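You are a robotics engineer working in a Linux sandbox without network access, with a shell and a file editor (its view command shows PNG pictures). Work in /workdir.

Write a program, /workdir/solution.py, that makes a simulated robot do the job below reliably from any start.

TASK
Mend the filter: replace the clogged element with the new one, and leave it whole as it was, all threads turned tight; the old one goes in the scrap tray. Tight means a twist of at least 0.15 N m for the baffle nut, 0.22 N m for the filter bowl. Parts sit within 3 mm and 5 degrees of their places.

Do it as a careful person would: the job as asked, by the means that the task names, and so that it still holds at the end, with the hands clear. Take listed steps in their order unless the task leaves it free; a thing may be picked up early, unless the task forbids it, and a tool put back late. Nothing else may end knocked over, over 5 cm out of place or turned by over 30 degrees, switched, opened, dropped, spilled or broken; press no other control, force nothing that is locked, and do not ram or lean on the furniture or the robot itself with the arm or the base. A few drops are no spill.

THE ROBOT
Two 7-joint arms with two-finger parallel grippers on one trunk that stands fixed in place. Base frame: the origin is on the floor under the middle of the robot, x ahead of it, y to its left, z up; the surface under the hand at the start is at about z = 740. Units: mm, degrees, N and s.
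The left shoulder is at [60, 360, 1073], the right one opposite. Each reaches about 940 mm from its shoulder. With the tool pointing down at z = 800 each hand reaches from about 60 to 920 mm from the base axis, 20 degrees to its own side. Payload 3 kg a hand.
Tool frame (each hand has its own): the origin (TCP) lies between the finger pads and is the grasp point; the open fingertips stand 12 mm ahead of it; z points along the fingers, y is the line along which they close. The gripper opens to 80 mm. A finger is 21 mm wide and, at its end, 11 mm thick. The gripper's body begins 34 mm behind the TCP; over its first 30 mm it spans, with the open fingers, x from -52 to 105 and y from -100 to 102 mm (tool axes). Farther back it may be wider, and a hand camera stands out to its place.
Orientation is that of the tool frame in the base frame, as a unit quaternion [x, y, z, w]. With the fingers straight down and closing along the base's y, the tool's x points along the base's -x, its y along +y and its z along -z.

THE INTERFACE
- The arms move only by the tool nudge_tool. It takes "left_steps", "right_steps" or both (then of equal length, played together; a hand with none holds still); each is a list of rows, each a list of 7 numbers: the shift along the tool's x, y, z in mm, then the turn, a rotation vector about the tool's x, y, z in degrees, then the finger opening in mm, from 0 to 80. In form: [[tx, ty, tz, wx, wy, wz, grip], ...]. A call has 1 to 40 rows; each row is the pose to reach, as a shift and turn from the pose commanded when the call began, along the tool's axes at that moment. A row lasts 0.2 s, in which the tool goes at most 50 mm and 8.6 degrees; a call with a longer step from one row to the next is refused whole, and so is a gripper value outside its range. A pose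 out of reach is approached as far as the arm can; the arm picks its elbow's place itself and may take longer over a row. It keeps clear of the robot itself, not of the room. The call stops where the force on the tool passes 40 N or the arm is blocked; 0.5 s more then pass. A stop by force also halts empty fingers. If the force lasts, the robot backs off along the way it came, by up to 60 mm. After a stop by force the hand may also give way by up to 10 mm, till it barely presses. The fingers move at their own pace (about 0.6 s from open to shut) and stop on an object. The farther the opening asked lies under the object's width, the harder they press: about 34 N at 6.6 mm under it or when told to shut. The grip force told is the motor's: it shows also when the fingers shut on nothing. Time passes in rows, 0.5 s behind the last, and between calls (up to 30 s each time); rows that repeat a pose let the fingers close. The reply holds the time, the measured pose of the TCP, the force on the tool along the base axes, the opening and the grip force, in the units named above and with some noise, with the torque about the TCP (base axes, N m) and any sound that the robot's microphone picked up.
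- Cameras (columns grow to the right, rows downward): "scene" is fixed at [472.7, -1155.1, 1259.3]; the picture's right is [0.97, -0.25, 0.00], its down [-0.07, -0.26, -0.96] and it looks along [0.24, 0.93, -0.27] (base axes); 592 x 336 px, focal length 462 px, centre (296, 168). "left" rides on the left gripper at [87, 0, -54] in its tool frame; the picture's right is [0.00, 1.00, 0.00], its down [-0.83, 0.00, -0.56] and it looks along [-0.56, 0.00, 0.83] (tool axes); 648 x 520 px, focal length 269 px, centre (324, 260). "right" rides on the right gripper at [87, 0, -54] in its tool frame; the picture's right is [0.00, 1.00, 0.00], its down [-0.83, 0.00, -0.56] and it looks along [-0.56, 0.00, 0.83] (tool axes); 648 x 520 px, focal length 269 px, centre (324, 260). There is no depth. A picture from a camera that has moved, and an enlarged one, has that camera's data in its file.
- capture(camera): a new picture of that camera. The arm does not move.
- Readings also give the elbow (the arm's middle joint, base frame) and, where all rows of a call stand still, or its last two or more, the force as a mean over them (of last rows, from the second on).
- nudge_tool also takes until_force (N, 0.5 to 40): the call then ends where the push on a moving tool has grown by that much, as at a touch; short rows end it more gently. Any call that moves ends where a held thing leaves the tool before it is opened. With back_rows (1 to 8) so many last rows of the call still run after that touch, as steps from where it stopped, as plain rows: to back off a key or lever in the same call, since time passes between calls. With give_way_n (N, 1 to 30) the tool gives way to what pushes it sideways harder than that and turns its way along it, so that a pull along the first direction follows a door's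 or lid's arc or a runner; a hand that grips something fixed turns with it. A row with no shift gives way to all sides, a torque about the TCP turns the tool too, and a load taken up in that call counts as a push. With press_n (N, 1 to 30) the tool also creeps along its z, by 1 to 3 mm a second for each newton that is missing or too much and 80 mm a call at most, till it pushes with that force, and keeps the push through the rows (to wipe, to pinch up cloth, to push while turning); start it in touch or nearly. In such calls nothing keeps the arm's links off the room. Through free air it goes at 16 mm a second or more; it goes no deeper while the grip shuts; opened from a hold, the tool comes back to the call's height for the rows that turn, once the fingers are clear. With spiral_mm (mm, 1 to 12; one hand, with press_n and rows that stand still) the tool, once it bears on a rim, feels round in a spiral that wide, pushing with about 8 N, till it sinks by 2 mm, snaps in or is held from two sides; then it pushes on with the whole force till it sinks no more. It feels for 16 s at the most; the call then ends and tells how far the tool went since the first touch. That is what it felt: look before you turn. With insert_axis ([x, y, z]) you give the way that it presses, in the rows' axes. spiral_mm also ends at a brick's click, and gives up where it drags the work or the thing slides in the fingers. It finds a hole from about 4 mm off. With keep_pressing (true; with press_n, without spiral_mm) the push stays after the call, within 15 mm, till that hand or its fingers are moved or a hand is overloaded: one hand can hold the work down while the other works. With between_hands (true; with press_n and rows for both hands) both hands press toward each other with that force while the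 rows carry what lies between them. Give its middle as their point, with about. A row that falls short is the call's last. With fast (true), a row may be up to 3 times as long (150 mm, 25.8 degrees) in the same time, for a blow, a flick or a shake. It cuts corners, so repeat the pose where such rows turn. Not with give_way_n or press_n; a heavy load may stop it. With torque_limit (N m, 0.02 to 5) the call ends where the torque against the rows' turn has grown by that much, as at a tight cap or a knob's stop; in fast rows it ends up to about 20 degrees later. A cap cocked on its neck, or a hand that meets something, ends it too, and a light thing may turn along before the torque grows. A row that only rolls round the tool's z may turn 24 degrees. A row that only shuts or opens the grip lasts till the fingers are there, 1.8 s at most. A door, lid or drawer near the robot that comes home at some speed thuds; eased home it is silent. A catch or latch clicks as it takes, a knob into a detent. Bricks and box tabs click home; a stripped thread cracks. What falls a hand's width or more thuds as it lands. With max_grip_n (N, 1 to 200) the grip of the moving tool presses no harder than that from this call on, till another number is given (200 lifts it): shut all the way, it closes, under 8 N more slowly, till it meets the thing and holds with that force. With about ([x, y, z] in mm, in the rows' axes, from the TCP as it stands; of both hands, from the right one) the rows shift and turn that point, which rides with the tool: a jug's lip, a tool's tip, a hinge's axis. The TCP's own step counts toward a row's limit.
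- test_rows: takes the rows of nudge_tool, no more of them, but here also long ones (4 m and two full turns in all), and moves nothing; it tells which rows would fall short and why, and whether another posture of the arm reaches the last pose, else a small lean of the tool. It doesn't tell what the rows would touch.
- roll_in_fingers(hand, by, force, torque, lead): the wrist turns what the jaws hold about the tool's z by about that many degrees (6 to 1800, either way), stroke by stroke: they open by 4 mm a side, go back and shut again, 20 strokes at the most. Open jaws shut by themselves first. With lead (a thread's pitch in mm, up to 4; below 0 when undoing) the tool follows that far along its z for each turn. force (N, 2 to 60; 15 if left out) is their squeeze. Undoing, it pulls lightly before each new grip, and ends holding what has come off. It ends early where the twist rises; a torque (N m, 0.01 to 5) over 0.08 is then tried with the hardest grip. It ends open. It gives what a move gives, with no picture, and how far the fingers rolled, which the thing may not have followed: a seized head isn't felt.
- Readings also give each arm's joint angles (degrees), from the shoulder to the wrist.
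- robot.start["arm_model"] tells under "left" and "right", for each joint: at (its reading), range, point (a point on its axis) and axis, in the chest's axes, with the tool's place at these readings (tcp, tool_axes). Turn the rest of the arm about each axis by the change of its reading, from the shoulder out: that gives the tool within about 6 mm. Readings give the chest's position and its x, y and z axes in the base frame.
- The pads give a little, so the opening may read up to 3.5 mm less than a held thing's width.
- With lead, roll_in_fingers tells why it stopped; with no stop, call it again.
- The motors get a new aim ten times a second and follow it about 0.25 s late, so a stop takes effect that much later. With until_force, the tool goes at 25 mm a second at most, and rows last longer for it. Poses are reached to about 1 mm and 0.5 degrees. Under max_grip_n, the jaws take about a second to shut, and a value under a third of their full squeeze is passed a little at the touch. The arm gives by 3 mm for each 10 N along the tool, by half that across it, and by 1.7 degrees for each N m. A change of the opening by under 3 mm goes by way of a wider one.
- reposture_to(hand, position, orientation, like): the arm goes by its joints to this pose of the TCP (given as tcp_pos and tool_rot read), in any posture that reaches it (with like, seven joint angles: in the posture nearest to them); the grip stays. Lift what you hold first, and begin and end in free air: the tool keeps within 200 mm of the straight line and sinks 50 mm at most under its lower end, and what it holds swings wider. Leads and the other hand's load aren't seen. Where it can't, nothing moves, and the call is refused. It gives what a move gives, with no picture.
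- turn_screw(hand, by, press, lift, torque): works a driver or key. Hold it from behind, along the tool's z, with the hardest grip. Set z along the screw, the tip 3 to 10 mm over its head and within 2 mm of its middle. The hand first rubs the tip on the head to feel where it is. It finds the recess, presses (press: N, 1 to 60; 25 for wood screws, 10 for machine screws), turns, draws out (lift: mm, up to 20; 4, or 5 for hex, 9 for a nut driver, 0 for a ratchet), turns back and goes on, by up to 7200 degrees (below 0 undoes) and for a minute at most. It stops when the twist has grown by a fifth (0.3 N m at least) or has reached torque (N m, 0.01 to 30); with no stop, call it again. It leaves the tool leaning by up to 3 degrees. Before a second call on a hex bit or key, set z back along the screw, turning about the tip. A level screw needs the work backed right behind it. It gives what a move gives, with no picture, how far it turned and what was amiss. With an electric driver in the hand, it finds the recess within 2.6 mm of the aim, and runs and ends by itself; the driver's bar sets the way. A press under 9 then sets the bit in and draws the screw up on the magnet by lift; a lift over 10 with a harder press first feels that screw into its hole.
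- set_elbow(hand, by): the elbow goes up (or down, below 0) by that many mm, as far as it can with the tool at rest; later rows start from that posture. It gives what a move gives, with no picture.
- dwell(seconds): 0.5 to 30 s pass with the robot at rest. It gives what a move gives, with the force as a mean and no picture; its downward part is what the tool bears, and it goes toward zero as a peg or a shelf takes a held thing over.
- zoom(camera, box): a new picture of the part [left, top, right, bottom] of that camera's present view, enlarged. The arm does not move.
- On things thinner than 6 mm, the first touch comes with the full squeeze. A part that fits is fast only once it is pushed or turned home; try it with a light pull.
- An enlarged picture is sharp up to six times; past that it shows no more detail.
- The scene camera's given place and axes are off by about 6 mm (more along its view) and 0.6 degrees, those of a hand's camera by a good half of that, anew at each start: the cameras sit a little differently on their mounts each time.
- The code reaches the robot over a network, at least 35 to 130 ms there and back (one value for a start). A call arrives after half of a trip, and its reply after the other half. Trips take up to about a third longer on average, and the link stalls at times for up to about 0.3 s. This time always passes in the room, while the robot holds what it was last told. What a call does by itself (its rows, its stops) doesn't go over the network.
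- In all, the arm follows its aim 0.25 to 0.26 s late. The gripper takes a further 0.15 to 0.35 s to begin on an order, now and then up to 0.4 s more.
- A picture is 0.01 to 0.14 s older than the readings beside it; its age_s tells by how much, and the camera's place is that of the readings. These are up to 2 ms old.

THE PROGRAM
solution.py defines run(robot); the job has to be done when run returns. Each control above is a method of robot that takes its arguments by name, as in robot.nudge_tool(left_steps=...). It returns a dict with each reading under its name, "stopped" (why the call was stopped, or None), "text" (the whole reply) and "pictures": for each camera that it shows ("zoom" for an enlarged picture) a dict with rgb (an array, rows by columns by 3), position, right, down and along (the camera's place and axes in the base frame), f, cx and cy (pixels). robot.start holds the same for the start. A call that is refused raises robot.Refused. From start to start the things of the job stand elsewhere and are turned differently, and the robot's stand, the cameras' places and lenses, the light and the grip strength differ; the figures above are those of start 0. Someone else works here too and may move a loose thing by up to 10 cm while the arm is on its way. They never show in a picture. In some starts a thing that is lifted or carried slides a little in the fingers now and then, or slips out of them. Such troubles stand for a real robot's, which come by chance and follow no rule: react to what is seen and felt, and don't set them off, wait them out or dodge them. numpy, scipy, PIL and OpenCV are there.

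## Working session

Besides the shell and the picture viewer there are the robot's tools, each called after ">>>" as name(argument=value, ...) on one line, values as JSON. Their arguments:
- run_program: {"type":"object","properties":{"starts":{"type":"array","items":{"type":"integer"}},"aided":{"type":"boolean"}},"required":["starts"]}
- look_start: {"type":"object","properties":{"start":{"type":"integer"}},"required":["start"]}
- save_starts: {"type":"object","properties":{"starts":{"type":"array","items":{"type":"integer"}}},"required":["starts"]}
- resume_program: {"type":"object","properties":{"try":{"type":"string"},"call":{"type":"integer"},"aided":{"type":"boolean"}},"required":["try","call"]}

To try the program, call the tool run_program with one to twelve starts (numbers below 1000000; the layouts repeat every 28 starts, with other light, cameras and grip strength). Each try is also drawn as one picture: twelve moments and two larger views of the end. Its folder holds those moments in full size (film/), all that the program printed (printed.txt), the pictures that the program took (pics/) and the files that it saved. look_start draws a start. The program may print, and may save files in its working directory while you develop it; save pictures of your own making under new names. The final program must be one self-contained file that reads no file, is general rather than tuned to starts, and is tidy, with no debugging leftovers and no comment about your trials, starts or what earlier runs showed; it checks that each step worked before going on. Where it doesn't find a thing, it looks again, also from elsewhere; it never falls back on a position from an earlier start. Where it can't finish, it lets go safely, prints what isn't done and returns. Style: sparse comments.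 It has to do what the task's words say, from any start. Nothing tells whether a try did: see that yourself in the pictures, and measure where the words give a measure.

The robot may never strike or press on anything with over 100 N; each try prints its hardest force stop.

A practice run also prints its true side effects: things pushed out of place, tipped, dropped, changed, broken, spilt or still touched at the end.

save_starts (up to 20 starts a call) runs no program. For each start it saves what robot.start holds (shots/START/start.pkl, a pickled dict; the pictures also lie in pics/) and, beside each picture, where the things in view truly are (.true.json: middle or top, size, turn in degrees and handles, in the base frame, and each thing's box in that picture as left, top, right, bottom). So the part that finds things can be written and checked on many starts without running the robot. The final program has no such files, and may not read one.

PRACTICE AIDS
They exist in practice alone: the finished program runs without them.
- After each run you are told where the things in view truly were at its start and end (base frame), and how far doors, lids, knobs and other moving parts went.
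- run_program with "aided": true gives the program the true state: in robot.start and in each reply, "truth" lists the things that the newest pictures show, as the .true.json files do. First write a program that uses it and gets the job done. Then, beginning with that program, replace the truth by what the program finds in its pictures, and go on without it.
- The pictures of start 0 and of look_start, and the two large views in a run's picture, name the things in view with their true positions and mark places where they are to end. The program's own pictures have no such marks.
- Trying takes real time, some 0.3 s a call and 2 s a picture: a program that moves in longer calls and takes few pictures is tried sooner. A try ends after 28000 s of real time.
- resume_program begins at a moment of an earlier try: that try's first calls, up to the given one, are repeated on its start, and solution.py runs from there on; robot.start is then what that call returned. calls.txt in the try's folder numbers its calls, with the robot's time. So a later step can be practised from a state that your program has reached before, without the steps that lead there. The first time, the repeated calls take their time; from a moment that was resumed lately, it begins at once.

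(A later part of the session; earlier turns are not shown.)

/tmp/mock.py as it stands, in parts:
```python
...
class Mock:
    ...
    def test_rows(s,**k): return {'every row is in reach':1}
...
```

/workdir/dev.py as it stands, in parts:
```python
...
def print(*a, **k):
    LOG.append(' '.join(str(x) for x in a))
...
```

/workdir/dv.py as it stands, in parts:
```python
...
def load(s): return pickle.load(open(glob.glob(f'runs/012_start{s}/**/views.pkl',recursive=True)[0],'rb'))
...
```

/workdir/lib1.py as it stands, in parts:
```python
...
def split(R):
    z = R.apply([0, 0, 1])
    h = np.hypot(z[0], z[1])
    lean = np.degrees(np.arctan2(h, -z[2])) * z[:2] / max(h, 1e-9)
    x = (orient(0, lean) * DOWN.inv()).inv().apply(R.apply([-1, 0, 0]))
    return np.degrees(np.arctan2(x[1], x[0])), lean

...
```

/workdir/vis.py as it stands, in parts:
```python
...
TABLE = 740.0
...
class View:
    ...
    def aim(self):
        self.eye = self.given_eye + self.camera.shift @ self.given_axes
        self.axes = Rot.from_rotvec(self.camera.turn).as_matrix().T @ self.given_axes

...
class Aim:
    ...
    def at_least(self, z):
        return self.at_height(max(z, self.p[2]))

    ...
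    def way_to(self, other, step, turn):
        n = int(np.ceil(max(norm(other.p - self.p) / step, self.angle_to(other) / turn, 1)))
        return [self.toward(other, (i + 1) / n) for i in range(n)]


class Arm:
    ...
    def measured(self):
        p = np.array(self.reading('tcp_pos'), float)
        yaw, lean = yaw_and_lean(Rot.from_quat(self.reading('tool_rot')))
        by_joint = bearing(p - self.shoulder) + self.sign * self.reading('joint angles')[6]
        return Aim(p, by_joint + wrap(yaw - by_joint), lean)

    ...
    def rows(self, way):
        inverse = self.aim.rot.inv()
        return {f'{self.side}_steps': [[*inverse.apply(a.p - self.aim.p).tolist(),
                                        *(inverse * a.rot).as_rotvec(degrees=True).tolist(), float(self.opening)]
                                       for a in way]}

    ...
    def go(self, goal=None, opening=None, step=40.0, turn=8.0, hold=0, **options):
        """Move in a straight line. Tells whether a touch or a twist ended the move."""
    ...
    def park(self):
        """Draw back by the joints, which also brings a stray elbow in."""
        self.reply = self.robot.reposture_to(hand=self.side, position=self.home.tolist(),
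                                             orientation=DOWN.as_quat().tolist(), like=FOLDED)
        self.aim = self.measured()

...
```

View /tmp/r6.png

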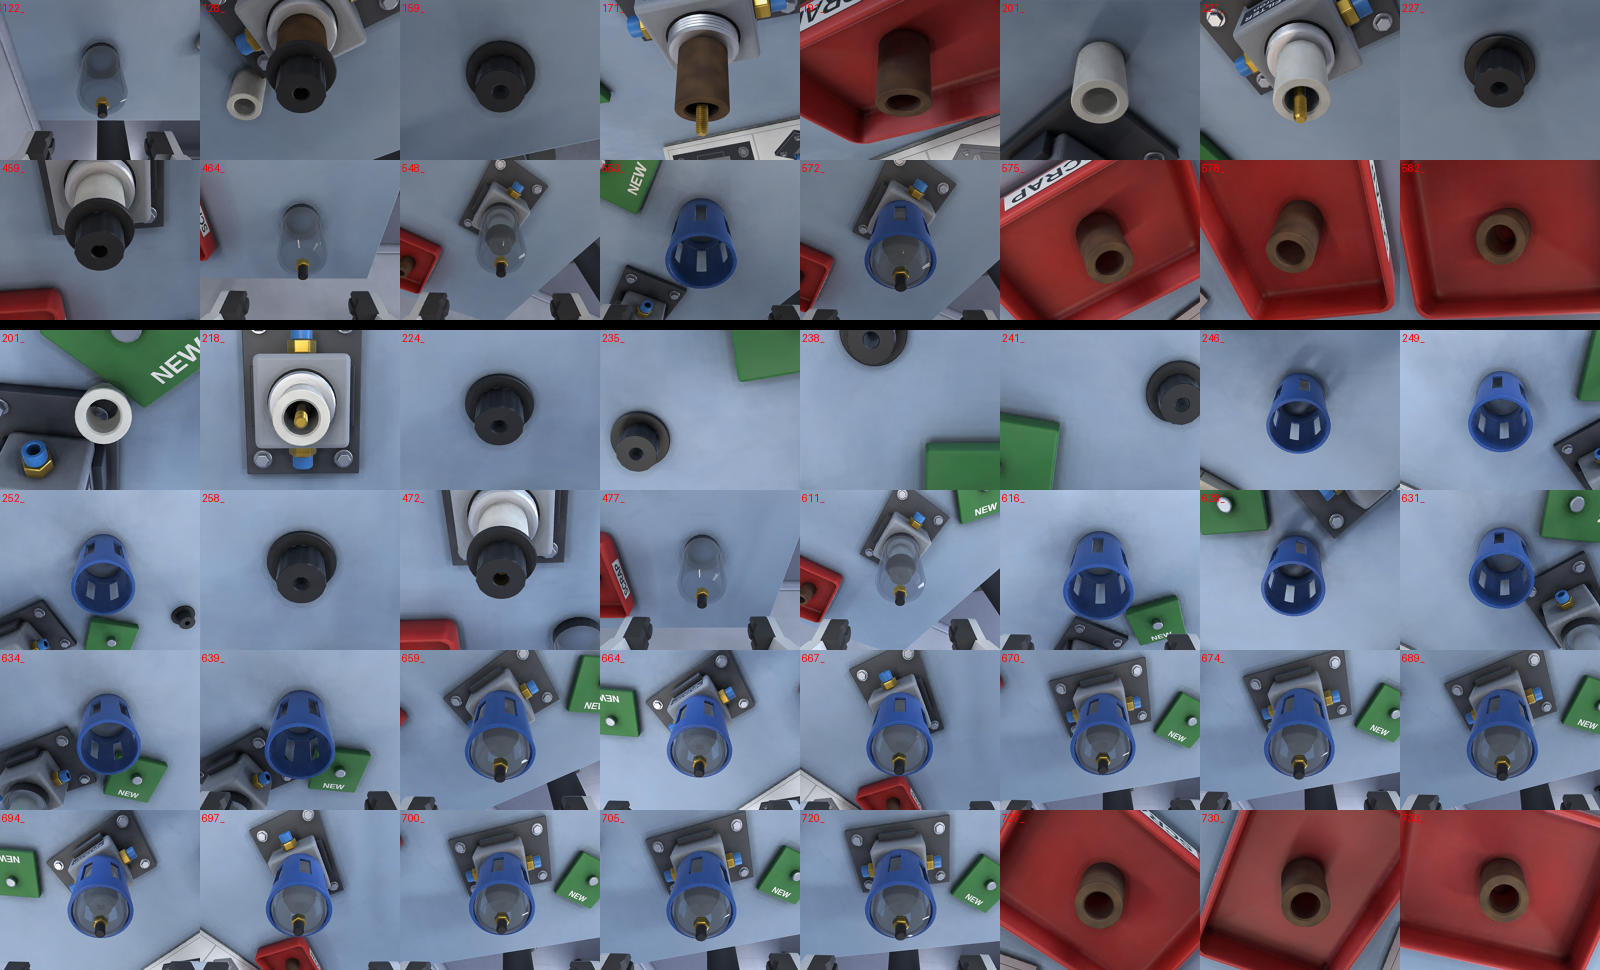

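>>> run_program(starts=[6021,6022,6023,6024,6025,6026,6029,6030,6033,6034,6035,6036])

```text
start 6021: the program ran to its end; ended at 1291 s after 590 calls; force stops 0; side effects: none; picture: runs/046_start6021/film.png
truly, at the start (base frame, mm): new element middle [701.0, -2.0, 758.0], turned -149.0 degrees; baffle nut middle [730.0, -90.0, 852.0], turned -90.0 degrees; filter bowl middle [730.0, -90.0, 847.0], turned -90.0 degrees; bowl guard middle [730.0, -90.0, 834.0], turned -90.0 degrees; clogged element middle [730.0, -90.0, 824.0], turned -90.0 degrees; flt scrap top [830.0, 100.0, 744.0], turned -90.0 degrees; black barrel middle [802.0, -473.0, 809.0], turned 0.0 degrees; scrap tray middle [830.0, 100.0, 755.0], turned -90.0 degrees; front cap middle [689.0, -485.0, 766.0], turned -90.0 degrees; spares block middle [820.0, -270.0, 751.0], turned -90.0 degrees
truly, at the end (base frame, mm): new element middle [730.0, -89.0, 824.0], turned -149.0 degrees; baffle nut middle [730.0, -90.0, 852.0], turned -100.0 degrees; filter bowl middle [730.0, -90.0, 848.0], turned -91.0 degrees; bowl guard middle [730.0, -90.0, 834.0], turned -89.0 degrees; clogged element middle [830.0, 98.0, 762.0], turned -90.0 degrees; flt scrap top [830.0, 100.0, 744.0], turned -90.0 degrees; front cap middle [689.0, -485.0, 766.0], turned -90.0 degrees; buffer ring middle [695.0, -555.0, 766.0], turned 0.0 degrees; black barrel middle [802.0, -473.0, 809.0], turned 0.0 degrees; barrel board middle [740.0, -510.0, 752.0], turned -90.0 degrees
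Done: find the filter and the new element.
Done: take off the bowl guard.
Done: take off the filter bowl.
Done: take off the baffle nut.
Done: put the clogged element in the scrap tray.
Done: fit the new element.
The baffle nut is tightened to 0.30 N m.
Done: fit the baffle nut.
The filter bowl is tightened to 0.35 N m.
Done: fit the filter bowl.
Done: fit the bowl guard.
Done: see that the clogged element is still in the tray.

start 6022: the program ran to its end; ended at 1378 s after 621 calls; force stops 0; side effects: none; picture: runs/046_start6022/film.png
truly, at the start (base frame, mm): new element middle [794.0, -71.0, 758.0], turned 174.0 degrees; baffle nut middle [730.0, -40.0, 852.0], turned -90.0 degrees; filter bowl middle [730.0, -40.0, 847.0], turned -90.0 degrees; bowl guard middle [730.0, -40.0, 834.0], turned -90.0 degrees; clogged element middle [730.0, -40.0, 824.0], turned -90.0 degrees; flt scrap top [830.0, 150.0, 744.0], turned -90.0 degrees; scrap tray middle [830.0, 150.0, 755.0], turned -90.0 degrees
truly, at the end (base frame, mm): new element middle [730.0, -39.0, 824.0], turned 173.0 degrees; baffle nut middle [730.0, -40.0, 852.0], turned -123.0 degrees; filter bowl middle [730.0, -40.0, 848.0], turned -74.0 degrees; bowl guard middle [730.0, -40.0, 834.0], turned -92.0 degrees; clogged element middle [831.0, 152.0, 762.0], turned -90.0 degrees; flt scrap top [830.0, 150.0, 744.0], turned -90.0 degrees; front cap middle [689.0, -435.0, 766.0], turned -90.0 degrees; buffer ring middle [695.0, -505.0, 766.0], turned 0.0 degrees; black barrel middle [802.0, -423.0, 809.0], turned 0.0 degrees; barrel board middle [740.0, -460.0, 752.0], turned -90.0 degrees
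Done: find the filter and the new element.
Done: take off the bowl guard.
Done: take off the filter bowl.
Done: take off the baffle nut.
Done: put the clogged element in the scrap tray.
Done: fit the new element.
Trouble on the way to fit the baffle nut: the fingers shut to 0 mm, which is not the baffle nut.
The baffle nut is tightened to 0.30 N m.
Done: fit the baffle nut.
The filter bowl is tightened to 0.32 N m.
Done: fit the filter bowl.
Done: fit the bowl guard.
Done: see that the clogged element is still in the tray.

start 6023: the program ran to its end; ended at 1309 s after 572 calls; force stops 0; side effects: none; picture: runs/046_start6023/film.png
truly, at the start (base frame, mm): new element middle [888.0, -249.0, 758.0], turned 47.0 degrees; baffle nut middle [730.0, -40.0, 852.0], turned -90.0 degrees; filter bowl middle [730.0, -40.0, 847.0], turned -90.0 degrees; bowl guard middle [730.0, -40.0, 834.0], turned -90.0 degrees; clogged element middle [730.0, -40.0, 824.0], turned -90.0 degrees; flt scrap top [830.0, 150.0, 744.0], turned -90.0 degrees; front cap middle [689.0, -435.0, 766.0], turned -90.0 degrees; scrap tray middle [830.0, 150.0, 755.0], turned -90.0 degrees; black barrel middle [802.0, -423.0, 809.0], turned 0.0 degrees; buffer ring middle [695.0, -505.0, 766.0], turned 0.0 degrees; spares block middle [820.0, -220.0, 751.0], turned -90.0 degrees; barrel board middle [740.0, -460.0, 752.0], turned -90.0 degrees
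truly, at the end (base frame, mm): new element middle [730.0, -39.0, 824.0], turned 37.0 degrees; baffle nut middle [730.0, -40.0, 852.0], turned -160.0 degrees; filter bowl middle [730.0, -40.0, 848.0], turned -57.0 degrees; bowl guard middle [730.0, -40.0, 834.0], turned -91.0 degrees; clogged element middle [829.0, 150.0, 762.0], turned -89.0 degrees; flt scrap top [830.0, 150.0, 744.0], turned -90.0 degrees; front cap middle [689.0, -435.0, 766.0], turned -90.0 degrees; buffer ring middle [695.0, -505.0, 766.0], turned 0.0 degrees; black barrel middle [802.0, -423.0, 809.0], turned 0.0 degrees; barrel board middle [740.0, -460.0, 752.0], turned -90.0 degrees
Done: find the filter and the new element.
Done: take off the bowl guard.
Done: take off the filter bowl.
Done: take off the baffle nut.
Done: put the clogged element in the scrap tray.
Done: fit the new element.
The baffle nut is tightened to 0.22 N m.
Done: fit the baffle nut.
The filter bowl is tightened to 0.34 N m.
Done: fit the filter bowl.
Done: fit the bowl guard.
Done: see that the clogged element is still in the tray.

start 6024: the program ran to its end; ended at 1252 s after 553 calls; force stops 1, the hardest at 40 N; side effects: none; picture: runs/046_start6024/film.png
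truly, at the start (base frame, mm): new element middle [796.0, -113.0, 758.0], turned -145.0 degrees; baffle nut middle [730.0, -90.0, 852.0], turned -90.0 degrees; filter bowl middle [730.0, -90.0, 847.0], turned -90.0 degrees; bowl guard middle [730.0, -90.0, 834.0], turned -90.0 degrees; clogged element middle [730.0, -90.0, 824.0], turned -90.0 degrees; flt scrap top [830.0, 100.0, 744.0], turned -90.0 degrees; front cap middle [689.0, -485.0, 766.0], turned -90.0 degrees; scrap tray middle [830.0, 100.0, 755.0], turned -90.0 degrees; black barrel middle [802.0, -473.0, 809.0], turned 0.0 degrees; spares block middle [820.0, -270.0, 751.0], turned -90.0 degrees; buffer ring middle [695.0, -555.0, 766.0], turned 0.0 degrees; barrel board middle [740.0, -510.0, 752.0], turned -90.0 degrees; piston rod middle [802.0, -552.0, 843.0], turned 0.0 degrees
truly, at the end (base frame, mm): new element middle [730.0, -89.0, 824.0], turned -144.0 degrees; baffle nut middle [730.0, -90.0, 852.0], turned -111.0 degrees; filter bowl middle [730.0, -90.0, 848.0], turned -75.0 degrees; bowl guard middle [730.0, -90.0, 834.0], turned -90.0 degrees; clogged element middle [831.0, 98.0, 762.0], turned -90.0 degrees; flt scrap top [830.0, 100.0, 744.0], turned -90.0 degrees; front cap middle [689.0, -485.0, 766.0], turned -90.0 degrees; buffer ring middle [695.0, -555.0, 766.0], turned 0.0 degrees; black barrel middle [802.0, -473.0, 809.0], turned 0.0 degrees; barrel board middle [740.0, -510.0, 752.0], turned -90.0 degrees
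Done: find the filter and the new element.
Done: take off the bowl guard.
Done: take off the filter bowl.
Done: take off the baffle nut.
Done: put the clogged element in the scrap tray.
Done: fit the new element.
The baffle nut is tightened to 0.19 N m.
Done: fit the baffle nut.
The filter bowl is tightened to 0.29 N m.
Done: fit the filter bowl.
Done: fit the bowl guard.
Done: see that the clogged element is still in the tray.

start 6025: the program ran to its end; ended at 1367 s after 605 calls; force stops 0; side effects: none; picture: runs/046_start6025/film.png
truly, at the start (base frame, mm): new element middle [840.0, -326.0, 758.0], turned -15.0 degrees; baffle nut middle [730.0, -90.0, 852.0], turned -90.0 degrees; filter bowl middle [730.0, -90.0, 847.0], turned -90.0 degrees; bowl guard middle [730.0, -90.0, 834.0], turned -90.0 degrees; clogged element middle [730.0, -90.0, 824.0], turned -90.0 degrees; flt scrap top [830.0, 100.0, 744.0], turned -90.0 degrees; front cap middle [689.0, -485.0, 766.0], turned -90.0 degrees; black barrel middle [802.0, -473.0, 809.0], turned 0.0 degrees; spares block middle [820.0, -270.0, 751.0], turned -90.0 degrees
truly, at the end (base frame, mm): new element middle [730.0, -90.0, 824.0], turned -15.0 degrees; baffle nut middle [730.0, -90.0, 852.0], turned -117.0 degrees; filter bowl middle [730.0, -90.0, 848.0], turned -60.0 degrees; bowl guard middle [730.0, -90.0, 834.0], turned -90.0 degrees; clogged element middle [830.0, 97.0, 762.0], turned -89.0 degrees; flt scrap top [830.0, 100.0, 744.0], turned -90.0 degrees; front cap middle [689.0, -485.0, 766.0], turned -90.0 degrees; buffer ring middle [695.0, -555.0, 766.0], turned 0.0 degrees; black barrel middle [802.0, -473.0, 809.0], turned 0.0 degrees; barrel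 board middle [740.0, -510.0, 752.0], turned -90.0 degrees
Done: find the filter and the new element.
Done: take off the bowl guard.
Done: take off the filter bowl.
Done: take off the baffle nut.
Done: put the clogged element in the scrap tray.
Trouble on the way to fit the new element: something is in the way.
Done: fit the new element.
The baffle nut is tightened to 0.24 N m.
Done: fit the baffle nut.
The filter bowl is tightened to 0.33 N m.
Done: fit the filter bowl.
Done: fit the bowl guard.
Done: see that the clogged element is still in the tray.

start 6026: the program ran to its end; ended at 1369 s after 662 calls; force stops 0; side effects: none; picture: runs/046_start6026/film.png
truly, at the start (base frame, mm): new element middle [666.0, -64.0, 758.0], turned -132.0 degrees; baffle nut middle [730.0, -90.0, 852.0], turned -90.0 degrees; filter bowl middle [730.0, -90.0, 847.0], turned -90.0 degrees; bowl guard middle [730.0, -90.0, 834.0], turned -90.0 degrees; clogged element middle [730.0, -90.0, 824.0], turned -90.0 degrees; flt scrap top [830.0, 100.0, 744.0], turned -90.0 degrees; front cap middle [689.0, -485.0, 766.0], turned -90.0 degrees; scrap tray middle [830.0, 100.0, 755.0], turned -90.0 degrees; black barrel middle [802.0, -473.0, 809.0], turned 0.0 degrees; buffer ring middle [695.0, -555.0, 766.0], turned 0.0 degrees; spares block middle [820.0, -270.0, 751.0], turned -90.0 degrees; barrel board middle [740.0, -510.0, 752.0], turned -90.0 degrees; piston rod middle [802.0, -552.0, 843.0], turned 0.0 degrees
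truly, at the end (base frame, mm): new element middle [730.0, -89.0, 824.0], turned -129.0 degrees; baffle nut middle [730.0, -90.0, 852.0], turned -111.0 degrees; filter bowl middle [730.0, -90.0, 848.0], turned -74.0 degrees; bowl guard middle [730.0, -90.0, 834.0], turned -90.0 degrees; clogged element middle [829.0, 100.0, 762.0], turned -89.0 degrees; flt scrap top [830.0, 100.0, 744.0], turned -90.0 degrees; front cap middle [689.0, -485.0, 766.0], turned -90.0 degrees; buffer ring middle [695.0, -555.0, 766.0], turned 0.0 degrees; black barrel middle [802.0, -473.0, 809.0], turned 0.0 degrees
Done: find the filter and the new element.
Done: take off the bowl guard.
Done: take off the filter bowl.
Done: take off the baffle nut.
Done: put the clogged element in the scrap tray.
Done: fit the new element.
The baffle nut is tightened to 0.23 N m.
Done: fit the baffle nut.
The filter bowl is tightened to 0.26 N m.
Done: fit the filter bowl.
Done: fit the bowl guard.
Done: see that the clogged element is still in the tray.

start 6029: the program ran to its end; ended at 1289 s after 567 calls; force stops 0; side effects: none; picture: runs/046_start6029/film.png
truly, at the start (base frame, mm): new element middle [741.0, -171.0, 758.0], turned 120.0 degrees; baffle nut middle [730.0, -90.0, 852.0], turned -90.0 degrees; filter bowl middle [730.0, -90.0, 847.0], turned -90.0 degrees; bowl guard middle [730.0, -90.0, 834.0], turned -90.0 degrees; clogged element middle [730.0, -90.0, 824.0], turned -90.0 degrees; flt scrap top [830.0, 100.0, 744.0], turned -90.0 degrees
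truly, at the end (base frame, mm): new element middle [730.0, -89.0, 824.0], turned 118.0 degrees; baffle nut middle [730.0, -90.0, 852.0], turned -112.0 degrees; filter bowl middle [730.0, -90.0, 847.0], turned -106.0 degrees; bowl guard middle [730.0, -90.0, 834.0], turned -90.0 degrees; clogged element middle [831.0, 100.0, 762.0], turned -89.0 degrees; flt scrap top [830.0, 100.0, 744.0], turned -90.0 degrees; front cap middle [689.0, -485.0, 766.0], turned -90.0 degrees; buffer ring middle [695.0, -555.0, 766.0], turned 0.0 degrees; black barrel middle [802.0, -473.0, 809.0], turned 0.0 degrees; barrel board middle [740.0, -510.0, 752.0], turned -90.0 degrees
Done: find the filter and the new element.
Done: take off the bowl guard.
Done: take off the filter bowl.
Done: take off the baffle nut.
Done: put the clogged element in the scrap tray.
Done: fit the new element.
The baffle nut is tightened to 0.22 N m.
Done: fit the baffle nut.
The filter bowl is tightened to 0.32 N m.
Done: fit the filter bowl.
Done: fit the bowl guard.
Done: see that the clogged element is still in the tray.

start 6030: the program ran to its end; ended at 1550 s after 758 calls; force stops 0; side effects: none; picture: runs/046_start6030/film.png
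truly, at the start (base frame, mm): new element middle [810.0, -181.0, 772.0], turned 45.0 degrees; baffle nut middle [730.0, -90.0, 852.0], turned -90.0 degrees; filter bowl middle [730.0, -90.0, 847.0], turned -90.0 degrees; bowl guard middle [730.0, -90.0, 834.0], turned -90.0 degrees; clogged element middle [730.0, -90.0, 824.0], turned -90.0 degrees; flt scrap top [830.0, 100.0, 744.0], turned -90.0 degrees; front cap middle [689.0, -485.0, 766.0], turned -90.0 degrees; black barrel middle [802.0, -473.0, 809.0], turned 0.0 degrees
truly, at the end (base frame, mm): new element middle [730.0, -90.0, 824.0], turned 45.0 degrees; baffle nut middle [730.0, -90.0, 852.0], turned -99.0 degrees; filter bowl middle [730.0, -90.0, 848.0], turned -68.0 degrees; bowl guard middle [730.0, -90.0, 834.0], turned -89.0 degrees; clogged element middle [829.0, 99.0, 762.0], turned -89.0 degrees; flt scrap top [830.0, 100.0, 744.0], turned -90.0 degrees; front cap middle [689.0, -485.0, 766.0], turned -90.0 degrees; buffer ring middle [695.0, -555.0, 766.0], turned 0.0 degrees; black barrel middle [802.0, -473.0, 809.0], turned 0.0 degrees; barrel board middle [740.0, -510.0, 752.0], turned -90.0 degrees
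Done: find the filter and the new element.
Done: take off the bowl guard.
Done: take off the filter bowl.
Trouble on the way to take off the baffle nut: the right arm did not arrive (stopped in row 1 (right hand): the held thing left the tool; the commanded pose is now the measured one).
Done: take off the baffle nut.
Done: put the clogged element in the scrap tray.
Done: fit the new element.
The baffle nut is tightened to 0.22 N m.
Done: fit the baffle nut.
The filter bowl is tightened to 0.31 N m.
Done: fit the filter bowl.
Done: fit the bowl guard.
Done: see that the clogged element is still in the tray.

start 6033: the program ran to its end; ended at 586 s after 218 calls; force stops 0; side effects: none; picture: runs/046_start6033/film.png
truly, at the start (base frame, mm): new element middle [652.0, -104.0, 752.0], turned 80.0 degrees; baffle nut middle [730.0, -90.0, 852.0], turned -90.0 degrees; filter bowl middle [730.0, -90.0, 847.0], turned -90.0 degrees; bowl guard middle [730.0, -90.0, 834.0], turned -90.0 degrees; clogged element middle [730.0, -90.0, 824.0], turned -90.0 degrees; flt scrap top [830.0, 100.0, 744.0], turned -90.0 degrees; spares block middle [820.0, -270.0, 751.0], turned -90.0 degrees; black barrel middle [802.0, -473.0, 809.0], turned 0.0 degrees; front cap middle [689.0, -485.0, 766.0], turned -90.0 degrees
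truly, at the end (base frame, mm): new element middle [590.0, -155.0, 758.0], turned -38.0 degrees; baffle nut middle [589.0, -36.0, 749.0], turned -68.0 degrees; filter bowl middle [666.0, 63.0, 791.0], turned -75.0 degrees; bowl guard middle [679.0, -250.0, 778.0], turned -89.0 degrees; clogged element middle [829.0, 97.0, 762.0], turned -90.0 degrees; flt scrap top [830.0, 100.0, 744.0], turned -90.0 degrees; spares block middle [820.0, -270.0, 751.0], turned -90.0 degrees; front cap middle [689.0, -485.0, 766.0], turned -90.0 degrees; black barrel middle [802.0, -473.0, 809.0], turned 0.0 degrees; buffer ring middle [695.0, -555.0, 766.0], turned 0.0 degrees; barrel board middle [740.0, -510.0, 752.0], turned -90.0 degrees; scrap tray middle [830.0, 100.0, 755.0], turned -90.0 degrees
Done: find the filter and the new element.
Done: take off the bowl guard.
Done: take off the filter bowl.
Done: take off the baffle nut.
Done: put the clogged element in the scrap tray.
Trouble on the way to fit the new element: the left arm did not arrive (out of reach).
Trouble on the way to fit the new element: the left arm did not arrive (out of reach).
Trouble on the way to fit the new element: the left arm did not arrive (out of reach).
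Trouble on the way to fit the new element: the left arm did not arrive (out of reach).
Trouble on the way to fit the new element: the left arm did not arrive (out of reach).
Trouble on the way to fit the new element: the left arm did not arrive (out of reach).
Trouble on the way to fit the new element: the left arm did not arrive (out of reach).
Trouble on the way to fit the new element: the left arm did not arrive (out of reach).
Stopped: 8 tries to fit the new element failed. Not done: fit the new element; fit the baffle nut; fit the filter bowl; fit the bowl guard; see that the clogged element is still in the tray.
Trouble in clearing the hands: the left arm did not arrive (out of reach).
Trouble in clearing the hands: the left arm did not arrive (out of reach).
Trouble in clearing the hands: the left arm did not arrive (out of reach).

start 6034: the program ran to its end; ended at 1374 s after 687 calls; force stops 0; side effects: none; picture: runs/046_start6034/film.png
truly, at the start (base frame, mm): new element middle [815.0, -52.0, 758.0], turned -150.0 degrees; baffle nut middle [730.0, 10.0, 852.0], turned -90.0 degrees; filter bowl middle [730.0, 10.0, 847.0], turned -90.0 degrees; bowl guard middle [730.0, 10.0, 834.0], turned -90.0 degrees; clogged element middle [730.0, 10.0, 824.0], turned -90.0 degrees; flt scrap top [830.0, 200.0, 744.0], turned -90.0 degrees; black barrel middle [802.0, -373.0, 809.0], turned 0.0 degrees; front cap middle [689.0, -385.0, 766.0], turned -90.0 degrees; spares block middle [820.0, -170.0, 751.0], turned -90.0 degrees; barrel board middle [740.0, -410.0, 752.0], turned -90.0 degrees; piston rod middle [802.0, -452.0, 843.0], turned 0.0 degrees; buffer ring middle [695.0, -455.0, 766.0], turned 0.0 degrees
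truly, at the end (base frame, mm): new element middle [730.0, 11.0, 824.0], turned -150.0 degrees; baffle nut middle [730.0, 10.0, 852.0], turned -115.0 degrees; filter bowl middle [730.0, 10.0, 848.0], turned -71.0 degrees; bowl guard middle [730.0, 10.0, 834.0], turned -91.0 degrees; clogged element middle [830.0, 199.0, 762.0], turned -89.0 degrees; flt scrap top [830.0, 200.0, 744.0], turned -90.0 degrees; front cap middle [689.0, -385.0, 766.0], turned -90.0 degrees; buffer ring middle [695.0, -455.0, 766.0], turned 0.0 degrees; black barrel middle [802.0, -373.0, 809.0], turned 0.0 degrees; barrel board middle [740.0, -410.0, 752.0], turned -90.0 degrees; rear cap middle [693.0, -580.0, 837.0], turned -90.0 degrees; piston rod middle [802.0, -452.0, 843.0], turned 0.0 degrees
Done: find the filter and the new element.
Done: take off the bowl guard.
Done: take off the filter bowl.
Done: take off the baffle nut.
Done: put the clogged element in the scrap tray.
Done: fit the new element.
The baffle nut is tightened to 0.20 N m.
Done: fit the baffle nut.
The filter bowl is tightened to 0.30 N m.
Done: fit the filter bowl.
Done: fit the bowl guard.
Done: see that the clogged element is still in the tray.

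start 6035: the program ran to its end; ended at 1362 s after 622 calls; force stops 0; side effects: none; picture: runs/046_start6035/film.png
truly, at the start (base frame, mm): new element middle [734.0, -142.0, 758.0], turned 5.0 degrees; baffle nut middle [730.0, 10.0, 852.0], turned -90.0 degrees; filter bowl middle [730.0, 10.0, 847.0], turned -90.0 degrees; bowl guard middle [730.0, 10.0, 834.0], turned -90.0 degrees; clogged element middle [730.0, 10.0, 824.0], turned -90.0 degrees; flt scrap top [830.0, 200.0, 744.0], turned -90.0 degrees; black barrel middle [802.0, -373.0, 809.0], turned 0.0 degrees; front cap middle [689.0, -385.0, 766.0], turned -90.0 degrees; spares block middle [820.0, -170.0, 751.0], turned -90.0 degrees; scrap tray middle [830.0, 200.0, 755.0], turned -90.0 degrees; piston rod middle [802.0, -452.0, 843.0], turned 0.0 degrees; barrel board middle [740.0, -410.0, 752.0], turned -90.0 degrees; buffer ring middle [695.0, -455.0, 766.0], turned 0.0 degrees
truly, at the end (base frame, mm): new element middle [729.0, 10.0, 824.0], turned 6.0 degrees; baffle nut middle [730.0, 10.0, 852.0], turned -116.0 degrees; filter bowl middle [730.0, 10.0, 848.0], turned -104.0 degrees; bowl guard middle [730.0, 10.0, 834.0], turned -91.0 degrees; clogged element middle [833.0, 199.0, 762.0], turned -105.0 degrees; flt scrap top [830.0, 200.0, 744.0], turned -90.0 degrees; front cap middle [689.0, -385.0, 766.0], turned -90.0 degrees; buffer ring middle [695.0, -455.0, 766.0], turned 0.0 degrees; black barrel middle [802.0, -373.0, 809.0], turned 0.0 degrees; barrel board middle [740.0, -410.0, 752.0], turned -90.0 degrees; rear cap middle [693.0, -580.0, 837.0], turned -90.0 degrees; piston rod middle [802.0, -452.0, 843.0], turned 0.0 degrees
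Done: find the filter and the new element.
Done: take off the bowl guard.
Done: take off the filter bowl.
Done: take off the baffle nut.
Done: put the clogged element in the scrap tray.
Done: fit the new element.
The baffle nut is tightened to 0.23 N m.
Done: fit the baffle nut.
The filter bowl is tightened to 0.30 N m.
Done: fit the filter bowl.
Done: fit the bowl guard.
Done: see that the clogged element is still in the tray.

start 6036: the program ran to its end; ended at 1476 s after 729 calls; force stops 0; side effects: none; picture: runs/046_start6036/film.png
truly, at the start (base frame, mm): new element middle [651.0, -177.0, 752.0], turned -111.0 degrees; baffle nut middle [730.0, -40.0, 852.0], turned -90.0 degrees; filter bowl middle [730.0, -40.0, 847.0], turned -90.0 degrees; bowl guard middle [730.0, -40.0, 834.0], turned -90.0 degrees; clogged element middle [730.0, -40.0, 824.0], turned -90.0 degrees; flt scrap top [830.0, 150.0, 744.0], turned -90.0 degrees; spares block middle [722.0, -194.0, 751.0], turned -116.0 degrees; front cap middle [689.0, -435.0, 766.0], turned -90.0 degrees; black barrel middle [802.0, -423.0, 809.0], turned 0.0 degrees; buffer ring middle [695.0, -505.0, 766.0], turned 0.0 degrees; barrel board middle [740.0, -460.0, 752.0], turned -90.0 degrees; piston rod middle [802.0, -502.0, 843.0], turned 0.0 degrees
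truly, at the end (base frame, mm): new element middle [730.0, -40.0, 824.0], turned 157.0 degrees; baffle nut middle [730.0, -40.0, 852.0], turned -128.0 degrees; filter bowl middle [730.0, -40.0, 848.0], turned -105.0 degrees; bowl guard middle [730.0, -40.0, 834.0], turned -91.0 degrees; clogged element middle [831.0, 148.0, 762.0], turned -90.0 degrees; flt scrap top [830.0, 150.0, 744.0], turned -90.0 degrees; front cap middle [689.0, -435.0, 766.0], turned -90.0 degrees; buffer ring middle [695.0, -505.0, 766.0], turned 0.0 degrees; black barrel middle [802.0, -423.0, 809.0], turned 0.0 degrees; barrel board middle [740.0, -460.0, 752.0], turned -90.0 degrees
Done: find the filter and the new element.
Done: take off the bowl guard.
Done: take off the filter bowl.
Done: take off the baffle nut.
Done: put the clogged element in the scrap tray.
Done: fit the new element.
The baffle nut is tightened to 0.23 N m.
Done: fit the baffle nut.
The filter bowl is tightened to 0.33 N m.
Done: fit the filter bowl.
Trouble on the way to fit the bowl guard: the bowl guard slipped from the fingers.
Done: fit the bowl guard.
Done: see that the clogged element is still in the tray.
```

View /workdir/runs/046_start6033/film.png

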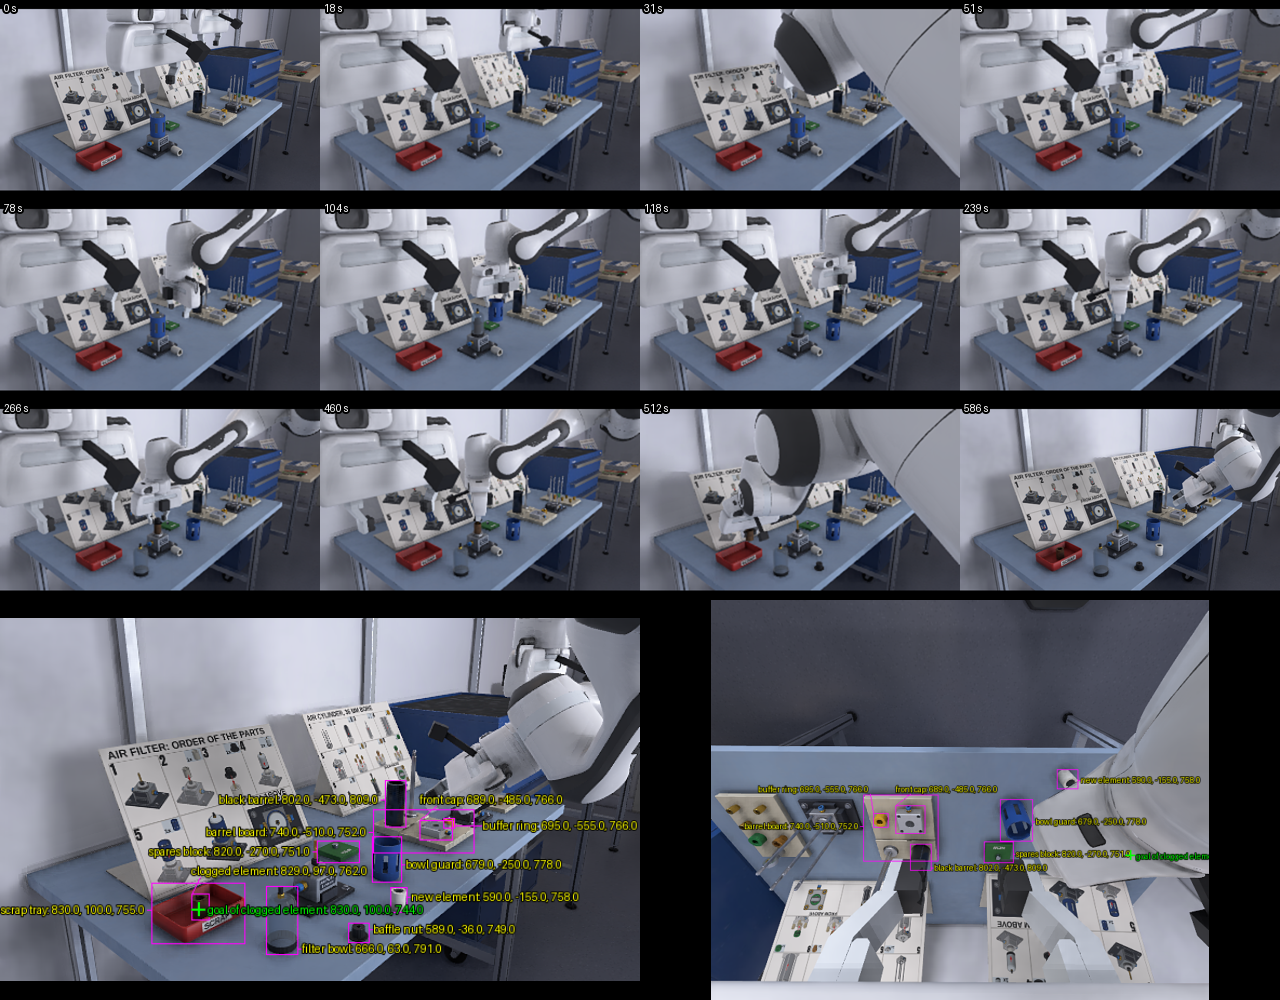

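```bash
cd /workdir && sed -n 150,200p runs/046_start6033/calls.txt | tr '\n' ';'; ls runs/046_start6033/pics | tail -8; for f in $(ls runs/046_start6033/pics/*left.json | tail -2); do cat $f; echo; done; cp solution.py /tmp/final_v5.py
```

```text
150 507.5 s nudge_tool;151 508.9 s nudge_tool;152 510.9 s nudge_tool;153 511.8 s nudge_tool;154 513.0 s nudge_tool;155 514.1 s nudge_tool;156 515.1 s nudge_tool;157 517.0 s nudge_tool;158 518.6 s nudge_tool;159 519.6 s nudge_tool;160 520.9 s nudge_tool;161 521.0 s capture;162 521.1 s zoom;163 522.3 s nudge_tool;164 523.7 s nudge_tool;165 523.8 s capture;166 527.9 s test_rows;167 530.3 s nudge_tool;168 533.0 s nudge_tool;169 533.0 s capture;170 533.1 s zoom;171 534.7 s nudge_tool;172 537.6 s nudge_tool;173 541.2 s nudge_tool;174 542.6 s nudge_tool;175 542.7 s test_rows;176 544.1 s nudge_tool;177 548.6 s nudge_tool;178 549.6 s nudge_tool;179 551.4 s nudge_tool;180 553.6 s nudge_tool;181 555.4 s nudge_tool;182 556.4 s nudge_tool;183 557.8 s nudge_tool;184 557.9 s capture;185 558.0 s zoom;186 561.0 s nudge_tool;187 561.8 s nudge_tool;188 562.6 s nudge_tool;189 563.4 s nudge_tool;190 564.1 s nudge_tool;191 564.9 s nudge_tool;192 565.7 s nudge_tool;193 566.5 s nudge_tool;194 567.2 s nudge_tool;195 568.0 s nudge_tool;196 568.8 s nudge_tool;197 569.5 s nudge_tool;198 570.3 s nudge_tool;199 571.1 s nudge_tool;200 571.9 s nudge_tool;194_left.json
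194_left.png
195_zoom.json
195_zoom.png
210_left.json
210_left.png
211_zoom.json
211_zoom.png
{"position": [513.8, -82.7, 811.8], "right": [0.1735, 0.9848, 0.0], "down": [0.4293, -0.0757, 0.9], "along": [0.8864, -0.1561, -0.4358], "f": 269.4, "cx": 324.0, "cy": 260.0, "age_s": 0.038}
{"position": [552.9, -177.2, 911.9], "right": [0.4971, -0.8677, -0.0002], "down": [-0.8161, -0.4676, -0.3396], "along": [0.2946, 0.169, -0.9406], "f": 269.4, "cx": 324.0, "cy": 260.0, "age_s": 0.046}
```

```bash
cd /workdir && cat > /tmp/probe.py <<'E'

def run(robot):
    np.set_printoptions(precision=1, suppress=True, linewidth=200)
    arm = Arm(robot, 'left')
    def show(t):
        r = arm.reply; m = arm.measured()
        print(t, m.p, round(m.yaw), m.lean, r['left_joint angles'], r['left_elbow'], '|', [l for l in r['text'].split('\n') if not l.startswith(('left_', 'right_', 'clock', 'chest'))][:4])
    print([j['range'] for j in robot.start['arm_model']['left']['joints']] if 'arm_model' in robot.start else list(robot.start))
    show('start')
    goal = arm.aim.at_least(TABLE + 220)
    print(robot.test_rows(**arm.rows(arm.aim.way_to(goal, 40, 8)))['text'])
    try: arm.go(goal)
    except Retry as e: print(e)
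    show('up')
    try:
        arm.park(); show('park')
    except Exception as e: print('park', e)
E
cat vis.py /tmp/probe.py > solution.py
```

```text
(no output)
```

>>> resume_program(try="046_start6033", call=183)

```text
start 6033: the program crashed; ended at 559 s after 0 calls; force stops 0; side effects: none; picture: runs/047_start6033/film.png
truly, at the start (base frame, mm): new element middle [652.0, -104.0, 752.0], turned 80.0 degrees; baffle nut middle [730.0, -90.0, 852.0], turned -90.0 degrees; filter bowl middle [730.0, -90.0, 847.0], turned -90.0 degrees; bowl guard middle [730.0, -90.0, 834.0], turned -90.0 degrees; clogged element middle [730.0, -90.0, 824.0], turned -90.0 degrees; flt scrap top [830.0, 100.0, 744.0], turned -90.0 degrees; spares block middle [820.0, -270.0, 751.0], turned -90.0 degrees; black barrel middle [802.0, -473.0, 809.0], turned 0.0 degrees; front cap middle [689.0, -485.0, 766.0], turned -90.0 degrees
truly, at the end (base frame, mm): new element middle [585.0, -156.0, 758.0], turned -37.0 degrees; baffle nut middle [587.0, -34.0, 749.0], turned -68.0 degrees; filter bowl middle [665.0, 62.0, 791.0], turned -75.0 degrees; bowl guard middle [681.0, -251.0, 778.0], turned -89.0 degrees; clogged element middle [830.0, 97.0, 762.0], turned -89.0 degrees; flt scrap top [830.0, 100.0, 744.0], turned -90.0 degrees; spares block middle [820.0, -270.0, 751.0], turned -90.0 degrees; front cap middle [689.0, -485.0, 766.0], turned -90.0 degrees; black barrel middle [802.0, -473.0, 809.0], turned 0.0 degrees; barrel board middle [740.0, -510.0, 752.0], turned -90.0 degrees; scrap tray middle [830.0, 100.0, 755.0], turned -90.0 degrees; buffer ring middle [695.0, -555.0, 766.0], turned 0.0 degrees
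Traceback (most recent call last):
  File "solution.py", line 1394, in run
    print([j['range'] for j in robot.start['arm_model']['left']['joints']] if 'arm_model' in robot.start else list(robot.start))
                               ~~~~~~~~~~~~~~~~~~~~~~~~~~~~~~~~^^^^^^^^^^
KeyError: 'joints'
```

```bash
cd /workdir && sed -i "/arm_model/d" /tmp/probe.py && cat vis.py /tmp/probe.py > solution.py && python3 -c "
import pickle; s=pickle.load(open('shots/0/start.pkl','rb')); m=s['arm_model']['left']; print({k:(v['range'] if isinstance(v,dict) and 'range' in v else '..') for k,v in m.items()})"
```

```text
Traceback (most recent call last):
  File "<string>", line 2, in <module>
    import pickle; s=pickle.load(open('shots/0/start.pkl','rb')); m=s['arm_model']['left']; print({k:(v['range'] if isinstance(v,dict) and 'range' in v else '..') for k,v in m.items()})
                                                                    ~^^^^^^^^^^^^^
KeyError: 'arm_model'
```

>>> resume_program(try="046_start6033", call=183)

```text
start 6033: the program ran to its end; ended at 568 s after 4 calls; force stops 0; side effects: none; picture: runs/048_start6033/film.png
truly, at the start (base frame, mm): new element middle [652.0, -104.0, 752.0], turned 80.0 degrees; baffle nut middle [730.0, -90.0, 852.0], turned -90.0 degrees; filter bowl middle [730.0, -90.0, 847.0], turned -90.0 degrees; bowl guard middle [730.0, -90.0, 834.0], turned -90.0 degrees; clogged element middle [730.0, -90.0, 824.0], turned -90.0 degrees; flt scrap top [830.0, 100.0, 744.0], turned -90.0 degrees; spares block middle [820.0, -270.0, 751.0], turned -90.0 degrees; black barrel middle [802.0, -473.0, 809.0], turned 0.0 degrees; front cap middle [689.0, -485.0, 766.0], turned -90.0 degrees
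truly, at the end (base frame, mm): new element middle [585.0, -156.0, 758.0], turned -37.0 degrees; baffle nut middle [587.0, -34.0, 749.0], turned -68.0 degrees; filter bowl middle [665.0, 62.0, 791.0], turned -75.0 degrees; bowl guard middle [681.0, -251.0, 778.0], turned -89.0 degrees; clogged element middle [830.0, 97.0, 762.0], turned -89.0 degrees; flt scrap top [830.0, 100.0, 744.0], turned -90.0 degrees; front cap middle [689.0, -485.0, 766.0], turned -90.0 degrees; buffer ring middle [695.0, -555.0, 766.0], turned 0.0 degrees; black barrel middle [802.0, -473.0, 809.0], turned 0.0 degrees; barrel board middle [740.0, -510.0, 752.0], turned -90.0 degrees
start [ 544.4 -179.5  811.6] -150 [46.8 27.4] [62.5, 55.6, -5.3, 78.8, -59.1, 63.0, -53.9] [209.3, 93.0, 1184.1] | ["left joints allow a turn about the tool's z of: [150.0, -180.0]"]
left hand would fall short: row 4 (row 4: the arm would meet the other arm; short by 6.0 mm and 0.0 degrees; no clear posture reaches the last pose from here; it does with the tool turned by [11.0, -6.0, 9.0] degrees about the base axes)
up [ 545.5 -178.7  959.7] -150 [46.6 27.4] [109.7, 85.3, -84.0, 85.6, 34.0, 58.6, -107.9] [31.2, 35.2, 1089.4] | ["left joints allow a turn about the tool's z of: [10.0, -230.0]"]
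park [ 469.5  371.  1080.7] 0 [-0.1  0.2] [0.4, -24.6, -1.6, 142.6, -0.9, 61.9, -0.7] [3.4, 362.0, 1392.2] | []
```

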